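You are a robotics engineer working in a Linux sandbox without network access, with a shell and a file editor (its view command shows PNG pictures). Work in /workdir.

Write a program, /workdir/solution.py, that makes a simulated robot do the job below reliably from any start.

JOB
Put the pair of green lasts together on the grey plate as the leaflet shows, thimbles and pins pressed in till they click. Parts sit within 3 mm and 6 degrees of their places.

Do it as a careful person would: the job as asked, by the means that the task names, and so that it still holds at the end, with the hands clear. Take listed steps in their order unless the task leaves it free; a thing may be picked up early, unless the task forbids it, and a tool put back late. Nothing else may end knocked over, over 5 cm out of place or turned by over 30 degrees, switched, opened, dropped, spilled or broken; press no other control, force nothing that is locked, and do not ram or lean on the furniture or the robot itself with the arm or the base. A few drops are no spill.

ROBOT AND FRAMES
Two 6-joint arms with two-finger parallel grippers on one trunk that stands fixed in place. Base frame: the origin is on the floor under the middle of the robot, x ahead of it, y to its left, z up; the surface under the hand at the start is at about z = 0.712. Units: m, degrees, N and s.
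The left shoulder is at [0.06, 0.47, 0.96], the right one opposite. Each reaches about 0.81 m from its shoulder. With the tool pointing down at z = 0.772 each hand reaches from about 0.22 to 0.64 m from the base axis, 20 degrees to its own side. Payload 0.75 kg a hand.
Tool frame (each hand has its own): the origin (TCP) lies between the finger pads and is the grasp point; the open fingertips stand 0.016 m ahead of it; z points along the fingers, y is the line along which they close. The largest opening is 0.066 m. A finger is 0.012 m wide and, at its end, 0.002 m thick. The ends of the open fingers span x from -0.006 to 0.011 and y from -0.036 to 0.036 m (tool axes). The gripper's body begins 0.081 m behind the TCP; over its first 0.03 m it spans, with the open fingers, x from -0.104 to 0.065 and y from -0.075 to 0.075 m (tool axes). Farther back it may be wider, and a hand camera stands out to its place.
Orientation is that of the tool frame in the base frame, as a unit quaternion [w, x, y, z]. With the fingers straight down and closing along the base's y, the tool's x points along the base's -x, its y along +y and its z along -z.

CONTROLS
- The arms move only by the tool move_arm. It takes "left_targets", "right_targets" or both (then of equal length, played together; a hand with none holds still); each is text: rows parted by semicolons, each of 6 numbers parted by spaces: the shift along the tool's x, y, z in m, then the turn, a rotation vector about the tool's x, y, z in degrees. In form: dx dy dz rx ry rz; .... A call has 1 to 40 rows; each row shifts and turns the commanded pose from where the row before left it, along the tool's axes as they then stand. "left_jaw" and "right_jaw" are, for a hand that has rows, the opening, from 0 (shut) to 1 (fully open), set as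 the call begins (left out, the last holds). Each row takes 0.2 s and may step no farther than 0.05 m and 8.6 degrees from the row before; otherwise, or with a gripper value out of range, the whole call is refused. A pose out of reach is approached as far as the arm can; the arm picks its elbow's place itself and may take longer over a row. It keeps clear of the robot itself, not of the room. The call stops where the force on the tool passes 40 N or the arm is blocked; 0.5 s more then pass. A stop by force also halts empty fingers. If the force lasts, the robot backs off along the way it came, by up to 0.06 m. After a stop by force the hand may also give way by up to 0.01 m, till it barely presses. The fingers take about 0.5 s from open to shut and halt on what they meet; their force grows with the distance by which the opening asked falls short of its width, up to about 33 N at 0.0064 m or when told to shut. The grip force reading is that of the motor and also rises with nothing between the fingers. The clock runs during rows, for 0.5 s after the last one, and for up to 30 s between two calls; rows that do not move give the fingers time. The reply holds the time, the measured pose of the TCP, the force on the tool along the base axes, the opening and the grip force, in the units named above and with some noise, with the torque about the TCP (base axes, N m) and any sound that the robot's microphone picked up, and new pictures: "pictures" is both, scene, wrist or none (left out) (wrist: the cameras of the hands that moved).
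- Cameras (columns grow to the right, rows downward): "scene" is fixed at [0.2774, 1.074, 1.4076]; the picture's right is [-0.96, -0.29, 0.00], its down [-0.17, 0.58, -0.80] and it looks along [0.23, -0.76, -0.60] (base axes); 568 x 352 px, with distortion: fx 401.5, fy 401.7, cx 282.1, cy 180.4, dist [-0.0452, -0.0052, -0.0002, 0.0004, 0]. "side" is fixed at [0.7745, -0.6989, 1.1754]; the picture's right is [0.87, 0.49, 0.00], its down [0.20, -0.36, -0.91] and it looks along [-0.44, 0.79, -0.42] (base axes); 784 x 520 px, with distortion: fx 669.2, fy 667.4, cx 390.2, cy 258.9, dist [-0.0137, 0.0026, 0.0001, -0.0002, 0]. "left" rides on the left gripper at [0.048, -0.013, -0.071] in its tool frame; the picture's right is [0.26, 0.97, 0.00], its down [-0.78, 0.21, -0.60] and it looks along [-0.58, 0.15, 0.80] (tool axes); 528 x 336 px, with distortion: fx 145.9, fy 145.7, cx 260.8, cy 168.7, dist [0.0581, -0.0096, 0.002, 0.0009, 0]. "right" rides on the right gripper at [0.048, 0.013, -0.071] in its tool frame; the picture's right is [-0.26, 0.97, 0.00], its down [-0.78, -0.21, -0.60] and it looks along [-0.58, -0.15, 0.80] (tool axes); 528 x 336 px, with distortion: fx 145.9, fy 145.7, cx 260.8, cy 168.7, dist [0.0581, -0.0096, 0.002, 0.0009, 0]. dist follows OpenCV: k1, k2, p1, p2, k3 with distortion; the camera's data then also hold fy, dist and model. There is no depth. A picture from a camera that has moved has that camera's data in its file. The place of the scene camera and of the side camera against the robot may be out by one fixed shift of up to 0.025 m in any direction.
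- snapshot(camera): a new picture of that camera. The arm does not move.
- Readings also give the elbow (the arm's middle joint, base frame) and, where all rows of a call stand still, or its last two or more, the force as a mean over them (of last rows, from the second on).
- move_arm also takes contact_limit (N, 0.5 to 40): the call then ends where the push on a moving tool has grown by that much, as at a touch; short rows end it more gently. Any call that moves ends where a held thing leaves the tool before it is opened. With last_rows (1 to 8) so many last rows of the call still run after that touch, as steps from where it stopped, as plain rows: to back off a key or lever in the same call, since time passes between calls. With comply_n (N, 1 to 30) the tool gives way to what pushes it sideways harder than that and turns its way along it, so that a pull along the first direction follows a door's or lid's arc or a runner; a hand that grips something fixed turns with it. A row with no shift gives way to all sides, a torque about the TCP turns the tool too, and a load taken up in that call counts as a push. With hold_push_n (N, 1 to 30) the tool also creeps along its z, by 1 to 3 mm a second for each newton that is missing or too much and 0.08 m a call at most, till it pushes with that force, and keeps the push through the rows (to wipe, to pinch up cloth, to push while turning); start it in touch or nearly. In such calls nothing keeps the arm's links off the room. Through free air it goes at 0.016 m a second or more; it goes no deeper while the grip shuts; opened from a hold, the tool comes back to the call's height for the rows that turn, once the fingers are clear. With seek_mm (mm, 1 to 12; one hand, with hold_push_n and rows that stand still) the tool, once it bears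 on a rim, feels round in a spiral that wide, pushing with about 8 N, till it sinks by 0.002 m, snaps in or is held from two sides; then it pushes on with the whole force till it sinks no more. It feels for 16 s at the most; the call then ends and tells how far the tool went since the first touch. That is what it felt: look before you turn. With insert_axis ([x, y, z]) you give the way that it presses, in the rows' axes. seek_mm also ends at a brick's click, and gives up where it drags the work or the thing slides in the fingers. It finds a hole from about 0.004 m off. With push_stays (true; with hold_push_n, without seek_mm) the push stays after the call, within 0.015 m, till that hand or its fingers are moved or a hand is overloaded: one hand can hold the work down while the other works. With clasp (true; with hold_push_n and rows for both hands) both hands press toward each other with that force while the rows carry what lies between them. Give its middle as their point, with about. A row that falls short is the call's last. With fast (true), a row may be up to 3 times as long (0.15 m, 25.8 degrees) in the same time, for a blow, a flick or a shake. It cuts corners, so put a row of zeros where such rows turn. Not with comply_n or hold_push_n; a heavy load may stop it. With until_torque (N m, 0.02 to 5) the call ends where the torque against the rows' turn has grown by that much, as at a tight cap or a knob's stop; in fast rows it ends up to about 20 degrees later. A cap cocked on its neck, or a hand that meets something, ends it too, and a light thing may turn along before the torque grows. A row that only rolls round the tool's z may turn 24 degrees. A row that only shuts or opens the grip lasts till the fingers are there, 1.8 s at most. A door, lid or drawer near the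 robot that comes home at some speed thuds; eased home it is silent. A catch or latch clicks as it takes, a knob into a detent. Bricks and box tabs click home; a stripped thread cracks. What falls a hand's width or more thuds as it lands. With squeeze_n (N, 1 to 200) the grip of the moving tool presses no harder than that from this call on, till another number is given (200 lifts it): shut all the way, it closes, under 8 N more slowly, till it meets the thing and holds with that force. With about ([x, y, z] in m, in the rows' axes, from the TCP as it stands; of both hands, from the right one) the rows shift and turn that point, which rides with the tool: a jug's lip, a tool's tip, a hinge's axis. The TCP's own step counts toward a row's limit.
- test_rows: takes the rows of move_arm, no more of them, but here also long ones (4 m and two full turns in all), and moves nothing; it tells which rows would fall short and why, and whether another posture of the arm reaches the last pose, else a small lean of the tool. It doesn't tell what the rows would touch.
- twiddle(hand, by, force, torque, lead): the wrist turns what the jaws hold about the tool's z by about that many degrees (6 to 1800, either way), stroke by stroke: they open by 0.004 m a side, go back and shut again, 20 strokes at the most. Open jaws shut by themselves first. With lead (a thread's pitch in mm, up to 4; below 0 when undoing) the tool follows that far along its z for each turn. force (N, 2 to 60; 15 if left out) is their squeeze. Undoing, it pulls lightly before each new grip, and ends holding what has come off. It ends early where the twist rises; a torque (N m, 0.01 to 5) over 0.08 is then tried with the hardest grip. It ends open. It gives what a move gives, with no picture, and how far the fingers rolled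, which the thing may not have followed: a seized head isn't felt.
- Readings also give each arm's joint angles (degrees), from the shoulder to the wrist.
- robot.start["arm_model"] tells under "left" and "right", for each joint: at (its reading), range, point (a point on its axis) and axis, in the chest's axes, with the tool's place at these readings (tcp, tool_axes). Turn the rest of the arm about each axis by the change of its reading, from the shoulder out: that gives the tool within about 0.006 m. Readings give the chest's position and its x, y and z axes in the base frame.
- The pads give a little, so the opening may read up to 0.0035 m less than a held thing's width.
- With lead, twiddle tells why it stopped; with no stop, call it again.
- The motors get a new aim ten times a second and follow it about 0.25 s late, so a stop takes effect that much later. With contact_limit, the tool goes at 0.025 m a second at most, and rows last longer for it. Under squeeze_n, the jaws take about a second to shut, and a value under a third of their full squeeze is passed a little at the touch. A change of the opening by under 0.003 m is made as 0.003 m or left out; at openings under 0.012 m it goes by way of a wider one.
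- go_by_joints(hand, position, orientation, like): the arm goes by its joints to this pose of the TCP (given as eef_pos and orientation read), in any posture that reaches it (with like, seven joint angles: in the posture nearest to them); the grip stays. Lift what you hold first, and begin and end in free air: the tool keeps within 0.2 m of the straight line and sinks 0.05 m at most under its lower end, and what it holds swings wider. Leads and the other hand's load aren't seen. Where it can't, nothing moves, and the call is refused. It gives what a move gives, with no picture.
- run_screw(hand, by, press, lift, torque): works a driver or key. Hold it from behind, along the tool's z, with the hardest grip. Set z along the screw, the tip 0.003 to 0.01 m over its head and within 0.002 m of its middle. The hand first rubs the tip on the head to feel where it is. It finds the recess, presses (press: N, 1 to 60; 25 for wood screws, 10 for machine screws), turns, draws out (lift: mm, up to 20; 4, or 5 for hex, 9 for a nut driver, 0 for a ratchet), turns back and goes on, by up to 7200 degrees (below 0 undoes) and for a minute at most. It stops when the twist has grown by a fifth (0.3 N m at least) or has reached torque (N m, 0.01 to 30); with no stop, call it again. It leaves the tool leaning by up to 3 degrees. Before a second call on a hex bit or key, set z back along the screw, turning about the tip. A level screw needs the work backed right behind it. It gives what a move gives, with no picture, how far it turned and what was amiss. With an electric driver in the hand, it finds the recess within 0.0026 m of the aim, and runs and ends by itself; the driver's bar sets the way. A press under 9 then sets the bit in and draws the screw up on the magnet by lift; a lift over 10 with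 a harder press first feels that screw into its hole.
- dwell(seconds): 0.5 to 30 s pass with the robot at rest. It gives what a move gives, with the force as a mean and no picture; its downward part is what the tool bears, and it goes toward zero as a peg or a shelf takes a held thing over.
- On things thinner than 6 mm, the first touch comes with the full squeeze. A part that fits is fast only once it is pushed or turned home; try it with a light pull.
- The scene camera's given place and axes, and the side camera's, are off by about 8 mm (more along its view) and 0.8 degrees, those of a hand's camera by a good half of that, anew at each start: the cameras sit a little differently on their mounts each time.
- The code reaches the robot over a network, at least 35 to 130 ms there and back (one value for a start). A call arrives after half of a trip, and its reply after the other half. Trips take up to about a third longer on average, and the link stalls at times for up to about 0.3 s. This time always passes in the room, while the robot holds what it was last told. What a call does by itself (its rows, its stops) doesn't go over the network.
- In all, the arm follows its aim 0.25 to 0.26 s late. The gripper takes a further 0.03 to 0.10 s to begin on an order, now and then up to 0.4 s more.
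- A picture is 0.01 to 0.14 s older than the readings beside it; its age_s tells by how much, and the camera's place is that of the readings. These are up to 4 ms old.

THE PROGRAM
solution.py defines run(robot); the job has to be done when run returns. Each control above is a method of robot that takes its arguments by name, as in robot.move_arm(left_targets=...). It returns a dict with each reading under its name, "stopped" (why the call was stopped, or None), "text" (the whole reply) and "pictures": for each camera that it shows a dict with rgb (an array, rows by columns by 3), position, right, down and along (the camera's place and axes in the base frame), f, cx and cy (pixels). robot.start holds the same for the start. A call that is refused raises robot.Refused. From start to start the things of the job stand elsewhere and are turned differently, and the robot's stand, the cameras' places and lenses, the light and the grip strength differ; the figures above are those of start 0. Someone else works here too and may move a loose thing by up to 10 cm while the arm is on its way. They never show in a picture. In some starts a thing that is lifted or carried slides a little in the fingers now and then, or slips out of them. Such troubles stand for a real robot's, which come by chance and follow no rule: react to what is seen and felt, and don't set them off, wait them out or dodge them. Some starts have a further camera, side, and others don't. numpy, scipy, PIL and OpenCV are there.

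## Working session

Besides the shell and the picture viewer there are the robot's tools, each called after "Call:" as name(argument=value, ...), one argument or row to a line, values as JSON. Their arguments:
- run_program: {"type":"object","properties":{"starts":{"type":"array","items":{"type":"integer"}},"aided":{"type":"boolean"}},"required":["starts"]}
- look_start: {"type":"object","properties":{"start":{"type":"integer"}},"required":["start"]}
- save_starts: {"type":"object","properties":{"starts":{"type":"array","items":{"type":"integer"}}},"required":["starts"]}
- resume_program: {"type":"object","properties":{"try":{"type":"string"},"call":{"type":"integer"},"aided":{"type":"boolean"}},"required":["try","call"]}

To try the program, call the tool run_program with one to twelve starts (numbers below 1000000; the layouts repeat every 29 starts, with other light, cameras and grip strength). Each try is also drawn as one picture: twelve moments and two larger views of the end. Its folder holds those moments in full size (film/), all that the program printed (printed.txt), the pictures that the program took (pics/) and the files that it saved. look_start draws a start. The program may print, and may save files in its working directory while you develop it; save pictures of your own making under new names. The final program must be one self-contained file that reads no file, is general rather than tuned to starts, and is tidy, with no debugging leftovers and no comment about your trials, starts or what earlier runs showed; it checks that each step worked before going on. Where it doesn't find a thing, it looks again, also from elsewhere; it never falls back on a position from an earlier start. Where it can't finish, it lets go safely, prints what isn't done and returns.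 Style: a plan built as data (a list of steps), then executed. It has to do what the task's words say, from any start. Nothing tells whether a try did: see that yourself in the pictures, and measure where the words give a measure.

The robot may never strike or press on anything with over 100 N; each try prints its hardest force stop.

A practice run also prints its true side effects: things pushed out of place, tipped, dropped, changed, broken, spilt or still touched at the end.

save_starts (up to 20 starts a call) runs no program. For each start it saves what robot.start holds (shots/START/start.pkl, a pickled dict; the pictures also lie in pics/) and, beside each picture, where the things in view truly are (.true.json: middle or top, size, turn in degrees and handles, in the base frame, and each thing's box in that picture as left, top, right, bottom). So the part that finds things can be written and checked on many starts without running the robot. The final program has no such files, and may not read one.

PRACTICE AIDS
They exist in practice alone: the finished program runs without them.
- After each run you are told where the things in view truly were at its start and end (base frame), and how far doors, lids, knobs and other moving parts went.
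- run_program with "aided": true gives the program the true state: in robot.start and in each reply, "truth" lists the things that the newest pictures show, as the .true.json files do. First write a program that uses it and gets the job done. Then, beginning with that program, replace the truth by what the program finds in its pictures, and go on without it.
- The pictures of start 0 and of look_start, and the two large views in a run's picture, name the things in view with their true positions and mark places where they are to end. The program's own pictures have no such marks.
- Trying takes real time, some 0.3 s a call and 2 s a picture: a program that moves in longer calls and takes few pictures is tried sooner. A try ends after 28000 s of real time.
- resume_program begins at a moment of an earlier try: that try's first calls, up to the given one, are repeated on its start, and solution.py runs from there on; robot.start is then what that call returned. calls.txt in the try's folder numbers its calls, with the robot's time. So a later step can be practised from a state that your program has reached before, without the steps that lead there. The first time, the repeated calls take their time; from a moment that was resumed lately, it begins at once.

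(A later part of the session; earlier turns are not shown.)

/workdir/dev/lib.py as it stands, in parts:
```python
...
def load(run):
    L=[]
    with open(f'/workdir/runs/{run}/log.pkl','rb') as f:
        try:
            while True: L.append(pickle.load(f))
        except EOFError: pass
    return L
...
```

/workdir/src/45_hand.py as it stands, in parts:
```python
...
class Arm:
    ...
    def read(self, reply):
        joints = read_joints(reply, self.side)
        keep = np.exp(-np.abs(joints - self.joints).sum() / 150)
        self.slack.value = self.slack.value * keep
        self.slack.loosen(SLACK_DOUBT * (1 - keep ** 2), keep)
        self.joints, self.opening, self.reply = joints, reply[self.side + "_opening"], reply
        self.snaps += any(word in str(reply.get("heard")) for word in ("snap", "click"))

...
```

View /workdir/start0/pics/000_side.png

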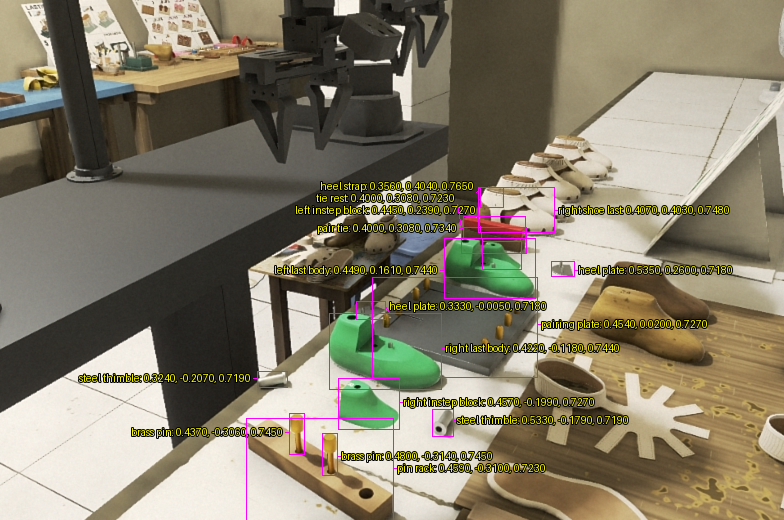

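```bash
cd /workdir && cat dev/lib.py | head -110; ls runs | tail -20; cat tmp/aims.py tmp/calls.py; ls shots | wc -l
```

```text
import glob,sys,pickle,os,json,time,copy,itertools
for f in sorted(glob.glob('/workdir/src/[1-9]*.py')): exec(compile(open(f).read(),f,'exec'))
sys.path.insert(0,'/workdir/dev')
import data as D, base as B
from data import sheet, plot
np.set_printoptions(precision=2,suppress=True,linewidth=200)
def draw(view,lines,sc=2,box=None,gamma=1):
    im=cv2.resize((255*(np.clip(view.rgb,0,255)/255)**gamma).astype(np.uint8),None,fx=sc,fy=sc,interpolation=cv2.INTER_CUBIC)
    for l in lines:
        px=l.line.pixels if hasattr(l,'line') else l.pixels; w=getattr(l,'trust',np.ones(len(px)))
        for u,t in zip(px,w if len(w)==len(px) else np.zeros(len(px))): cv2.circle(im,tuple(((u+.5)*sc-.5).round().astype(int).tolist()),1 if sc>1.5 else 0,(255,0,255) if t>.5 else (0,160,255),-1)
    if box is not None:
        x0,y0,x1,y1=[int(b*sc) for b in box]; im=im[max(y0,0):y1,max(x0,0):x1]
    return im
def gn(V,x,prior,state,idx,sigs,h=1e-5,verbose=True,wt=1.):
    """state(x,v)->(mesh,frame): frame in the world of v['view'].camera"""
    x=np.array(x,float); n=len(x)
    for sig in sigs:
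        r0,Jp=prior(x); data=[]
        for v in V:
            mesh,T=state(x,v); view=v['view']; l=Outline(view,mesh,T,v.get('others',())); v['line']=l
            if 'keep' in v:
                m=v['keep'](carry(inverse(T),l.points))
                for a in('edges','share','points','cues','pixels','flow','across','rates'): setattr(l,a,getattr(l,a)[m])
            if len(l.cues)<6: v['rms']=v['w']=0; continue
            pos,st=l.peaks(view,np.ceil(2.5*sig+1)); I=np.array(idx(v)); J=[]
            for i in I:
                y=x.copy(); y[i]+=h; m2,T2=state(y,v); a,b=m2.points[l.edges[:,0]],m2.points[l.edges[:,1]]
                J.append(((carry(T2,a+(b-a)*l.share)-l.points)*l.rates[:,:3]).sum(1)/h)
            data.append((v,I,np.stack(J,1),pos,st))
        dx=np.zeros(n)
        for it in range(4):
            H=Jp.T@Jp; b=-Jp.T@r0
            for v,I,J,pos,st in data:
                mu,w=match(pos,st,J@dx[I],sig); ww=wt*w/sig**2
                H[np.ix_(I,I)]+=J.T@(J*ww[:,None]); b[I]+=J.T@(ww*mu)
                e=mu-J@dx[I]; v['rms']=np.sqrt(np.sum(w*e**2)/(w.sum()+1e-9)); v['w']=w.mean(); v['line'].trust=w
            dx=np.linalg.solve(H,b)
        x+=dx
    if verbose: print('rms',round(np.mean([v['rms'] for v in V]),3),'w',round(np.mean([v['w'] for v in V]),3),flush=True)
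    return x,np.sqrt(np.diag(np.linalg.inv(H)))
def capprior(x0,sg,reg=None):
    if reg is None: return lambda x:((x-x0)/sg,np.diag(1/sg))
    return lambda x:(np.r_[(x-x0)/sg,reg@x],np.r_[np.diag(1/sg),reg])
def things(s):
    T={}
    for f in glob.glob(f'/workdir/shots/{s%29}/pics/*.true.json'):
        for t in json.load(open(f))['things']:
            if 'centre' in t: T[t['name'],tuple(t['centre'])]=t
    return list(T.values())
def load(run):
    L=[]
    with open(f'/workdir/runs/{run}/log.pkl','rb') as f:
        try:
            while True: L.append(pickle.load(f))
        except EOFError: pass
    return L
class End(BaseException): pass
class Replay:
    class Refused(Exception): pass
    def __init__(s,run): s.L=load(run); s.start=s.L[0][2]; s.n=0; s.truth=s.start.get('truth')
    def __getattr__(s,name):
        if name.startswith('__'): raise AttributeError(name)
        def call(**kw):
            pic=bool(kw.get('pictures'))
            if s.n+1>=len(s.L): raise End()
            if not pic and s.L[s.n+1][1].get('pictures'): return s.L[s.n][2]
            s.n+=1
            while pic and not s.L[s.n][1].get('pictures'):
                s.n+=1
                if s.n>=len(s.L): raise End()
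            s.truth=s.L[s.n][2].get('truth') or s.truth
            return s.L[s.n][2]
        return call
KINDS={n:t.kind for n,t in [(n,type('T',(),{'kind':k})) for n,k in {**{'plate':PLATE,'rack':RACK,'tie':TIE,'rest':REST},**{f'{s} {n}':k for s in SIGN for n,k in (('body',BODY[s]),('block',BLOCK[s]),('heel plate',HEEL),('thimble',THIMBLE),('pin',PIN))}}.items()]}
def fits(run):
    F=[]
    with open(f'/workdir/runs/{run}/fits.pkl','rb') as f:
        try:
            while True: F.append(pickle.load(f))
        except EOFError: pass
    return F
def replies(run): return {r.get('n',i):r for i,(_,_,r) in enumerate(load(run))}
def view_of(R,f):
    v=View(R[f['n']]['pictures'][f['side']],f['camera'],f['balance']); mask_fingers(v,f['tool'],f['opening']); v.greenery=[carry(T,KINDS[k].mesh.points)[KINDS[k].mesh.triangles] for k,T in f['frames'].items() if k!=f['name'] and KINDS[k] in GREEN]; return v
def screens_of(f): return [carry(T,KINDS[k].mesh.points)[KINDS[k].mesh.triangles] for k,T in f['frames'].items() if k!=f['name']]
def crop(R,f,frame=None,size=420,gamma=0.7,bare=False,half=None):
    v=view_of(R,f); k=KINDS[f['name']]; T=f['frame'] if frame is None else frame
    px=v.pixels(carry(T,k.mesh.points)); c=(px.min(0)+px.max(0))/2; h=half or max(np.ptp(px,axis=0).max()/2*1.35,22); sc=size/2/h
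    M=np.array([[sc,0,size/2-sc*c[0]],[0,sc,size/2-sc*c[1]]])
    im=cv2.warpAffine((255*(np.clip(v.rgb,0,255)/255)**gamma).astype(np.uint8),M,(size,size),flags=cv2.INTER_CUBIC)
    if not bare:
        l=Outline(v,k.mesh,T,screens_of(f))
        if len(l.cues):
            pl,st=l.peaks(v,3); _,w=match(pl,st,np.zeros(len(pl)),0.7)
            for u,t in zip(l.pixels,w): cv2.circle(im,tuple((M@np.r_[u,1]).round().astype(int).tolist()),2 if sc>3 else 1,(255,0,255) if t>.5 else (0,160,255),-1)
    cv2.putText(im,f"{f['n']} {f['name']} w{f['worth']:.2f} s{f['surprise']:.0f}",(4,14),0,0.45,(255,255,0),1)
    return im
def grid(ims,cols,path='/workdir/tmp/g.png'):
    ims=list(ims); ims+=[ims[0]*0]*(-len(ims)%cols)
    cv2.imwrite(path,np.vstack([np.hstack(ims[i:i+cols]) for i in range(0,len(ims),cols)])[...,::-1])
013_start51
013_start54
013_start55
013_start57
014_start3
015_start3
016_start3
017_start58
017_start60
017_start62
017_start63
017_start64
017_start66
017_start67
017_start68
017_start69
017_start70
017_start72
017_start73
018_start60
exec(open('/workdir/dev/lib.py').read())
def aims(run,state=None):
    """n -> side, aim pose, joints, reply"""
    L=load(run); aim={}
    if state:
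        st=pickle.load(open(state,'rb')); aim={s:chain(s,a['aim'])[0] for s,a in st['arms'].items()}
    out={}
    for i,(nm,kw,r) in enumerate(L[1:],1):
        if nm=='go_by_joints': s=kw['hand']; aim[s]=pose(kw['position'],DOWN)
        else:
            s='left' if 'left_targets' in kw else 'right'
            for row in kw[s+'_targets'].split(';'):
                v=np.array(row.split(),float); aim[s]=aim[s]@pose(v[:3],turn(v[3:]*DEG))
            if r['stopped']: aim[s]=read_tool(r,s)
        out[r.get('n',i)]=(s,aim[s],read_joints(r,s),r)
    return out
def solve(s,T,j):
    j=j.copy()
    for _ in range(30):
        P,J,_=chain(s,j); j+=np.clip(np.linalg.solve(J.T@J+1e-9*np.eye(6),J.T@step_to(P,T)),-3,3)
    return j
if __name__=='__main__':
    np.set_printoptions(precision=1)
    A=aims(sys.argv[1],sys.argv[2] if sys.argv[2]!='-' else None)
    for a,b in zip(sys.argv[3::2],sys.argv[4::2]):
        last=None
        for n in range(int(a),int(b)+1):
            s,Ta,j,r=A[n]; T=chain(s,j)[0]; aim=solve(s,Ta,j)
            tip=lambda T:carry(T,FINGERTIP)/MM
            print(n,s[0],'lead',aim-j,'q',j,'tip',tip(T).round(1),'aim-tip',(tip(Ta)-tip(T)).round(1),'F',np.round(r[s+'_ft_force']).astype(int), 'short' if 'short' in r['text'] else ''); last=j
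        print()
# calls.py RUN a b : per-call opening, grip force, z, force
exec(open('/workdir/dev/lib.py').read())
run=sys.argv[1]; L=load(run)
for a,b in zip(sys.argv[2::2],sys.argv[3::2]):
  for name,kw,r in L[1:]:
    if int(a)<=r['n']<=int(b):
        s='left' if 'left_targets' in kw or kw.get('hand')=='left' else 'right'
        print(r['n'],s[0],f"t {r['time']:.1f} rows {kw.get(s+'_targets','').count(';')+1} jaw {kw.get(s+'_jaw',np.nan)*66:.1f} op {r[s+'_opening']*1e3:.1f} g {r[s+'_grip_force']:.1f}",np.round(np.array(r[s+'_eef_pos'])*1e3,1),np.round(r[s+'_ft_force']).astype(int),'P' if kw.get('pictures') else '',r.get('heard') or '',(r.get('stopped') or '')[:50])
  print()
29
```

```bash
cd /workdir && for s in 58 69 72; do echo "== $s"; grep -n -B5 -A3 "left the" runs/017_start$s/notes.txt | cut -c1-190 | head -34; done
```

```text
== 58
47- 307 measured True  l op 66.0 F [-10   9  -1] d -0.1 0.5 -1.7 | 0.5 -1.2 -0.1  T [455  61 756] y0 t1 est [449.8  62.4 757.5] y0 t1
48- 307 == left body cost 0.7 seat l op 66.0 F [-10   9  -1]  T [455  61 756] y0 t1 est [449.8  62.4 757.5] y0 t1
49- 319 at grasp       l op 66.0 F [ 1 -1  2] d -0.2 0.6 -0.6 | 0.2 0.3 0.2  T [455  61 756] y0 t1 est [450.   62.  757.5] y0 t1
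50- 322 in hand        l op 51.9 F [0 0 0] d -0.6 0.3 -1.9 | -0.2 0.0 0.2  T [455  62 756] y0 t1 est [450.6  62.7 757.3] y-0 t1
51- 324 lifted         l op 51.9 F [ 2 -2 -6] d -0.6 0.3 -1.9 | -0.2 0.0 0.2  T [455  62 774] y0 t1 est [450.5  63.1 774.8] y-0 t1
52: 325 ** heard None stopped stopped in row 5 (left hand): the held thing left the tool; the commanded pose is now the measured one
53:!!!! the left arm was stopped: stopped in row 5 (left hand): the held thing left the tool; the commanded pose is now the measured one
54-!!!! the left body is not in sight
55-!!!! the left body is not in sight
56-!!!! the left body is not in sight
== 69
31- 327 measured True  r op 66.0 F [1 2 2] d 0.0 -1.1 0.6 | 0.4 -1.9 3.3  T [303 -23 728] y-4 t0 est [306.2 -19.  728. ] y-3 t2
32-saved 2 327
33- 333 == left body cost 0.4 seat l op 66.0 F [-7  5  0]  T [365 175 744] y2 t0 est [367.  180.1 743.3] y3 t0
34- 340 at grasp       l op 66.0 F [-4  4  2] d -0.3 -0.0 0.0 | 0.0 0.2 0.1  T [365 175 744] y2 t0 est [367.1 180.6 743.4] y2 t0
35- 343 in hand        l op 52.0 F [-4  4  5] d 0.8 0.8 -0.4 | -0.4 0.2 0.1  T [365 174 744] y2 t0 est [366.8 180.  743.4] y2 t0
36: 344 ** heard None stopped stopped in row 4 (left hand): the held thing left the tool; the commanded pose is now the measured one
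37:!!!! the left arm was stopped: stopped in row 4 (left hand): the held thing left the tool; the commanded pose is now the measured one
38- 361 == left body cost 0.4 seat l op 65.8 F [-6  5  1]  T [364 175 744] y-2 t0 est [365.8 180.2 743.6] y-1 t0
39- 369 at grasp       l op 65.8 F [-4  3  2] d 0.1 0.7 0.2 | 0.3 0.1 0.1  T [364 175 744] y-2 t0 est [365.5 180.  743.6] y-2 t0
40- 372 in hand        l op 52.0 F [-6  6  3] d -0.4 0.9 -0.6 | -0.4 -0.3 -0.1  T [364 175 744] y-2 t0 est [365.4 180.4 743.7] y-2 t0
== 72
94-saved 8 596
95- 602 == left block cost 0.6 seat l op 65.5 F [-2  1  2]  T [281 182 727] y94 t0 est [286.5 176.4 727. ] y95 t1
96- 612 at grasp       l op 55.4 F [-2  4  2] d -0.3 -0.1 0.5 | -0.4 0.1 0.3  T [281 182 727] y94 t0 est [287.1 176.5 727. ] y94 t0
97- 615 in hand        l op 43.4 F [-3  3  4] d 0.8 -0.0 -1.2 | 1.0 -0.2 0.5  T [282 182 728] y94 t0 est [287.9 176.6 727.2] y93 t1
98- 617 lifted         l op 43.4 F [ 4 -4 -5] d 0.8 -0.0 -1.2 | 1.0 -0.2 0.5  T [281 181 747] y94 t0 est [287.1 176.1 746.9] y93 t1
99: 618 ** heard None stopped stopped in row 7 (left hand): the held thing left the tool; the commanded pose is now the measured one
100:!!!! the left arm was stopped: stopped in row 7 (left hand): the held thing left the tool; the commanded pose is now the measured one
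101- 635 == left block cost 1.6 seat l op 65.8 F [0 0 2]  T [341 165 727] y165 t0 est [348.1 160.1 727.3] y165 t0
102- 645 at grasp       l op 55.7 F [ 4 -5 -5] d 0.7 -0.2 -0.6 | 0.1 0.0 0.1  T [341 165 727] y165 t0 est [347.9 160.1 727.4] y165 t0
103- 648 in hand        l op 42.0 F [ 1 -2  0] d -0.6 0.0 0.8 | 0.4 0.3 0.4  T [340 166 728] y165 t0 est [347.2 160.5 727.6] y164 t1
```

```bash
cd /workdir && sed -n 36,62p runs/017_start69/notes.txt | cut -c1-190; cat > tmp/tr.py <<'E'
exec(open('/workdir/dev/lib.py').read())
run,name,a,b=sys.argv[1:5]
for nm,kw,r in load(run)[1:]:
    if int(a)<=r['n']<=int(b):
        s='left' if 'left_targets' in kw or kw.get('hand')=='left' else 'right'
        T=[t for t in (r.get('truth') or []) if name in t['name'] and 'centre' in t]
        print(r['n'],s[0],f"t {r['time']:.1f} op {r[s+'_opening']*1e3:.1f}",np.round(np.array(r[s+'_eef_pos'])*1e3),r.get('heard') or '',(r.get('stopped') or '')[:20],[(np.round(np.array(t['centre'])*1e3).astype(int).tolist(),t['yaw'],t['tilt']) for t in T])
E
python3 tmp/tr.py 017_start58 "left last body" 322 330; python3 tmp/tr.py 017_start72 "left instep" 615 624; grep -c "left the tool" runs/01[2-7]*/notes.txt | grep -v ":0"
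```

```text
 344 ** heard None stopped stopped in row 4 (left hand): the held thing left the tool; the commanded pose is now the measured one
!!!! the left arm was stopped: stopped in row 4 (left hand): the held thing left the tool; the commanded pose is now the measured one
 361 == left body cost 0.4 seat l op 65.8 F [-6  5  1]  T [364 175 744] y-2 t0 est [365.8 180.2 743.6] y-1 t0
 369 at grasp       l op 65.8 F [-4  3  2] d 0.1 0.7 0.2 | 0.3 0.1 0.1  T [364 175 744] y-2 t0 est [365.5 180.  743.6] y-2 t0
 372 in hand        l op 52.0 F [-6  6  3] d -0.4 0.9 -0.6 | -0.4 -0.3 -0.1  T [364 175 744] y-2 t0 est [365.4 180.4 743.7] y-2 t0
 374 lifted         l op 52.0 F [ 4 -4 -6] d -0.4 0.9 -0.6 | -0.4 -0.3 -0.1  T [363 176 761] y-2 t1 est [364.6 181.7 761.6] y-2 t1
 383 hover True     l op 52.0 F [ 1 -2  0] d 0.2 -0.8 -0.1 | 0.0 -0.2 -0.0  T [353  62 768] y0 t0 est [355.8  67.1 769.3] y0 t0
 401 down, short 0.9 l op 52.0 F [-2 -2 14] d -0.8 0.5 -0.4 | -0.0 0.3 -0.2  T [354  61 756] y0 t0 est [356.6  65.9 756.3] y0 t0
 409 measured True  l op 66.0 F [-4  6  1] d -0.7 -0.5 -0.2 | -0.2 0.1 -0.3  T [354  61 756] y0 t0 est [356.6  66.6 756.1] y1 t0
saved 3 409
 415 == right body cost 0.5 seat r op 66.0 F [-4 -5  0]  T [ 300 -161  743] y16 t0 est [ 303.4 -158.1  742.8] y16 t0
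 426 at grasp       r op 66.0 F [ 2  4 -4] d 0.2 -0.5 -0.4 | 0.1 -0.0 -0.3  T [ 300 -161  743] y16 t0 est [ 303.5 -157.8  743. ] y17 t0
 429 in hand        r op 52.0 F [0 0 0] d 0.4 -0.5 1.4 | 0.2 0.0 -0.3  T [ 300 -162  744] y16 t0 est [ 303.7 -158.4  743.2] y17 t0
 431 lifted         r op 52.0 F [ 3  3 -6] d 0.4 -0.5 1.4 | 0.2 0.0 -0.3  T [ 300 -163  763] y16 t0 est [ 302.8 -159.4  762.4] y17 t1
 442 hover True     r op 52.0 F [-3 -4  0] d 0.3 0.8 0.1 | 0.1 -0.1 -0.0  T [354 -24 769] y0 t0 est [356.1 -20.1 769.2] y0 t0
 453 down, short 0.8 r op 52.0 F [ 2  2 17] d 0.0 -0.0 -0.3 | 0.0 0.1 -0.0  T [354 -23 756] y0 t0 est [356.3 -19.3 756.2] y0 t0
 461 measured True  r op 66.0 F [-5 -8 -1] d -0.3 0.0 0.2 | 0.2 0.1 0.0  T [354 -23 756] y0 t0 est [356.6 -19.3 755.7] y0 t0
saved 4 461
 466 == left thimble cost 2.1 seat r op 66.0 F [1 1 2]  T [ 425 -125  719] y-114 t86 est [ 429.1 -120.1  718.7] y-15 t85
 480 at grasp       r op 22.4 F [3 3 6] d 0.8 -0.3 -0.4 | 0.2 -0.2 0.0  T [ 425 -125  719] y-114 t86 est [ 430.1 -119.5  718.7] y-15 t85
 483 in hand        r op 9.6 F [3 2 9] d -0.8 -0.0 -0.3 | 0.2 0.3 0.0  T [ 425 -126  719] y-113 t86 est [ 429.5 -121.4  718.9] y-19 t85
 485 lifted         r op 9.6 F [ 7  5 -4] d -0.8 -0.0 -0.3 | 0.2 0.3 0.0  T [ 426 -128  739] y-113 t85 est [ 430.6 -122.4  739. ] y-19 t85
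 495 hover True     r op 9.6 F [-3 -3  2] d 0.6 0.6 -0.1 | 0.1 -0.1 0.0  T [313  61 805] y-67 t0 est [315.2  65.1 805.5] y81 t0
 503 down, short 0.2 r op 9.6 F [-3 -4  4] d 0.7 0.6 0.3 | 0.0 -0.1 -0.1  T [313  61 794] y-67 t0 est [315.1  65.1 794.1] y81 t0
 506 measured True  r op 19.8 F [ 3  5 -4] d 0.3 -0.1 -1.3 | 1.7 -0.9 0.0  T [314  62 775] y-73 t0 est [315.6  65.9 775.3] y81 t2
saved 5 506
 513 press          l op 7.3 F [ 0 -2  2] d 0.0 0.0 -6.0 | 0.1 0.2 -0.1  T [314  62 775] y-73 t0 est [315.8  65.7 775.9] y81 t2
322 l t 637.2 op 51.9 [447.  58. 754.]   [([455, 62, 756], 0.0, 1)]
323 l t 639.3 op 51.9 [447.  58. 771.]   [([455, 62, 774], 0.0, 1)]
324 l t 640.1 op 51.9 [447.  58. 771.]   [([455, 62, 774], 0.0, 1)]
325 l t 642.7 op 0.0 [445.  58. 826.]  stopped in row 5 (le [([452, 63, 757], 1.0, 1)]
326 l t 644.1 op 20.0 [445.  58. 826.]   [([452, 63, 757], 1.0, 1)]
327 l t 652.8 op 20.0 [ 275.  357. 1005.]   [([452, 63, 757], 1.0, 1)]
328 l t 653.6 op 20.0 [ 271.  360. 1000.]   [([452, 63, 757], 1.0, 1)]
329 l t 660.1 op 65.7 [432.  73. 947.]   [([452, 63, 757], 1.0, 1)]
330 l t 660.9 op 65.7 [432.  73. 947.]   [([452, 63, 757], 1.0, 1)]
615 l t 1152.4 op 43.4 [286. 164. 731.]   [([282, 182, 728], 94.0, 0)]
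616 l t 1154.2 op 43.4 [286. 163. 751.]   [([281, 181, 747], 94.0, 0)]
617 l t 1155.0 op 43.4 [286. 163. 751.]   [([281, 181, 747], 94.0, 0)]
618 l t 1157.7 op 0.0 [291. 160. 818.]  stopped in row 7 (le [([341, 165, 727], 165.0, 0)]
619 l t 1159.2 op 19.9 [291. 160. 818.]   [([341, 165, 727], 165.0, 0)]
620 l t 1165.2 op 19.9 [ 266.  373. 1003.]   [([341, 165, 727], 165.0, 0)]
621 l t 1166.2 op 19.9 [ 268.  361. 1000.]   [([341, 165, 727], 165.0, 0)]
622 l t 1171.5 op 65.8 [303. 182. 898.]   [([341, 165, 727], 165.0, 0)]
623 l t 1172.4 op 65.8 [303. 182. 898.]   [([341, 165, 727], 165.0, 0)]
624 l t 1176.9 op 65.8 [307. 148. 888.]   [([341, 165, 727], 165.0, 0)]
runs/017_start58/notes.txt:2
runs/017_start60/notes.txt:8
runs/017_start62/notes.txt:8
runs/017_start68/notes.txt:2
runs/017_start69/notes.txt:2
runs/017_start72/notes.txt:2
```

```bash
cd /workdir && cat dev/x1.py | cut -c1-220; cat dev/lint.py dev/ed.py; cat runs/018_start60/notes.txt | cut -c1-150 | tail -30
```

```text
def run(robot):
    robot = Recorder(robot)
    try:
        b = restore(robot, STATE); thing = b.things['left block']; arm = b.arms['left']
        locate(b, thing)
        for x, z, sq in VARIANTS:
            gs = [Grasp((x, 1.2, z), 45, yaw, p, 0, abs(p) / 25, play=4, spare=11) for yaw in (0, 180) for p in (0, 10, -10)]
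            st = {g: strain('left', shifted(thing.frame @ g.tool, UP * 0.004), g.hand, b.terrain(without=thing)) + g.cost for g in gs}
            grasp = min(st, key=st.get)
            goal = lambda h: shifted(thing.frame @ grasp.tool, UP * h)
            try:
                b.travel(arm, goal(0.02), grasp.opening, descend=False)
                for h in (0.03, 5 * MM):
                    require(sees(b, arm, thing, loose_doubt(5, 8)), 'unseen')
                    arm.approach(goal(h), grasp.pad)
                sees(b, arm, thing)
                arm.settle(goal(0), grasp.pad, 0.9 * MM, 0.6 * MM, 6)
                miss = arm.miss(goal(0), grasp.pad)[:3] / MM; f0 = arm.reply['left_ft_force'][2]
                arm.grip(0.048); arm.send([], 0, still=3, squeeze_n=sq); arm.send([], still=3)
                o1, g1, f1, z1 = arm.opening / MM, arm.reply['left_grip_force'], arm.reply['left_ft_force'][2], arm.miss(goal(0), grasp.pad)[2] / MM
                tool = arm.tool
                try:
                    arm.rise(0.012); o2 = arm.opening / MM
                    arm.send([], still=10, pictures='wrist'); o3 = arm.opening / MM
                    t = truth_of(robot, thing)
                    say(f"x {x} z {z} sq {sq} pitch {gs.index(grasp)} miss {miss.round(1)} F {f0:.0f}>{f1:.0f} dz {-z1:.1f} g {g1:.0f} op {o1:.1f} {o2:.1f} {o3:.1f}  Tz {t['centre'][2]/MM:.0f} t{t['tilt']}", True)
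                    if o3 > o1 - 3: arm.go_straight(shifted(tool, UP * 0.001))
                except Setback as e:
                    say(f"x {x} z {z} sq {sq} miss {miss.round(1)} F {f0:.0f}>{f1:.0f} g {g1:.0f} op {o1:.1f} LOST", True)
                arm.send([], 0.056, still=3, squeeze_n=200); arm.rise(0.03)
                thing.pose.loosen(loose_doubt(3, 4))
            except Setback as e:
                say(str(e), True); arm.grip(0.06); locate(b, thing)
    except Exception:
        say(traceback.format_exc(), True)
VARIANTS = [(-16, 2, 200), (-8, 2, 200), (-16, 4.5, 200), (-8, 4.5, 10), (-16, 2, 10), (-8, 4.5, 200), (-16, 0, 200), (-16, 20, 200), (-16, 20, 10), (-16,-1,10)] * 2
import ast,builtins,symtable,sys,re
src=open('/workdir/solution.py').read(); top=symtable.symtable(src,'s','exec')
defined={s.get_name() for s in top.get_symbols() if s.is_assigned() or s.is_imported() or s.is_namespace()}|set(dir(builtins)); used=set()
def walk(t):
    for s in t.get_symbols():
        if s.is_referenced() and (s.is_global() or t is top):
            used.add(s.get_name())
            if s.get_name() not in defined: print('undefined',s.get_name(),'in',t.get_name())
    for c in t.get_children(): walk(c)
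walk(top)
print('unused',sorted(defined-used-set(dir(builtins))))
attrs={n.attr for n in ast.walk(ast.parse(src)) if isinstance(n,ast.Attribute) and isinstance(n.ctx,ast.Load)}
for n in ast.walk(ast.parse(src)):
    if isinstance(n,ast.ClassDef):
        for m in n.body:
            if isinstance(m,ast.FunctionDef) and not m.name.startswith('__') and m.name not in attrs: print('unused method',n.name,m.name)
    if isinstance(n,ast.Attribute) and isinstance(n.ctx,ast.Store) and n.attr not in attrs: print('unread attribute',n.attr)
print('longest line',max(map(len,src.splitlines())))
def sub(f,a,b):
    f='/workdir/'+f; s=open(f).read(); assert s.count(a)==1,(f,s.count(a),a); open(f,'w').write(s.replace(a,b))
x -16 z 2 sq 200 pitch 1 miss [ 0.4  0.8 -0.5] F -2>0 dz 0.6 g 31 op 43.5 43.5 43.5  Tz 740 t0
x -8 z 2 sq 200 pitch 1 miss [-0.6  0.5 -0.3] F -5>0 dz 0.5 g 31 op 44.4 44.4 44.4  Tz 739 t0
x -16 z 4.5 sq 200 pitch 1 miss [ 0.7 -0.1  0.1] F -5>-0 dz 1.2 g 31 op 41.9 41.9 41.9  Tz 741 t1
x -8 z 4.5 sq 10 pitch 0 miss [-0.2  0.1 -0.1] F 2>3 dz 0.1 g 8 op 43.1 42.1 42.1  Tz 739 t3
x -16 z 2 sq 10 pitch 1 miss [ 0.1  0.4 -0.3] F -5>0 dz 0.3 g 8 op 44.2 44.2 44.2  Tz 739 t0
x -8 z 4.5 sq 200 pitch 0 miss [-1.1  1.1 -0.3] F 3>5 dz 0.2 g 31 op 42.1 29.5 29.5  Tz 727 t0
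x -16 z 0 sq 200 pitch 1 miss [-1.   0.5 -1.4] F 16>23 dz 1.1 g 31 op 44.2 44.2 44.2  Tz 739 t1
 673 ** heard None stopped stopped in row 2 (left hand): the held thing left the tool; the commanded pose is now the measured one
x -16 z 20 sq 200 miss [ 0.3 -0.6 -0. ] F -4>-0 g 31 op 28.7 LOST
unseen
x -16 z -1 sq 10 pitch 1 miss [-2.4  0.5 -2.4] F 14>24 dz 2.0 g 9 op 45.2 44.9 44.9  Tz 743 t1
x -16 z 2 sq 200 pitch 1 miss [ 0.6 -0.1 -0.6] F 1>2 dz 0.3 g 30 op 43.5 43.5 43.5  Tz 744 t1
x -8 z 2 sq 200 pitch 0 miss [-0.3  0.3 -0.3] F 2>3 dz -0.0 g 31 op 44.2 29.3 29.3  Tz 727 t0
x -16 z 4.5 sq 200 pitch 0 miss [-0.1 -0.1 -0.4] F 2>2 dz 0.5 g 31 op 41.9 41.9 41.9  Tz 743 t1
 787 ** heard None stopped stopped in row 3 (left hand): the held thing left the tool; the commanded pose is now the measured one
x -8 z 4.5 sq 10 miss [ 0.6 -0.5  0.9] F 2>3 g 8 op 44.2 LOST
x -16 z 2 sq 10 pitch 0 miss [-1.7  0.8 -0.5] F 4>2 dz 0.1 g 8 op 44.2 44.2 44.2  Tz 743 t1
x -8 z 4.5 sq 200 pitch 0 miss [-0.9  1.3 -0.1] F 3>9 dz 0.1 g 32 op 42.6 26.9 26.7  Tz 727 t0
x -16 z 0 sq 200 pitch 0 miss [-0.8  0.9 -0.6] F 4>9 dz 0.4 g 31 op 44.4 44.4 44.4  Tz 741 t0
 876 ** heard None stopped stopped in row 3 (left hand): the held thing left the tool; the commanded pose is now the measured one
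x -16 z 20 sq 200 miss [-1.   1.8 -0. ] F 2>7 g 31 op 30.7 LOST
 892 ** heard None stopped stopped in row 3 (left hand): the held thing left the tool; the commanded pose is now the measured one
x -16 z 20 sq 10 miss [-0.4 -0.5  0.5] F 2>1 g 8 op 32.8 LOST
x -16 z -1 sq 10 pitch 0 miss [-1.5  0.3 -1.9] F 18>19 dz 1.6 g 8 op 45.4 44.9 44.9  Tz 742 t1
```

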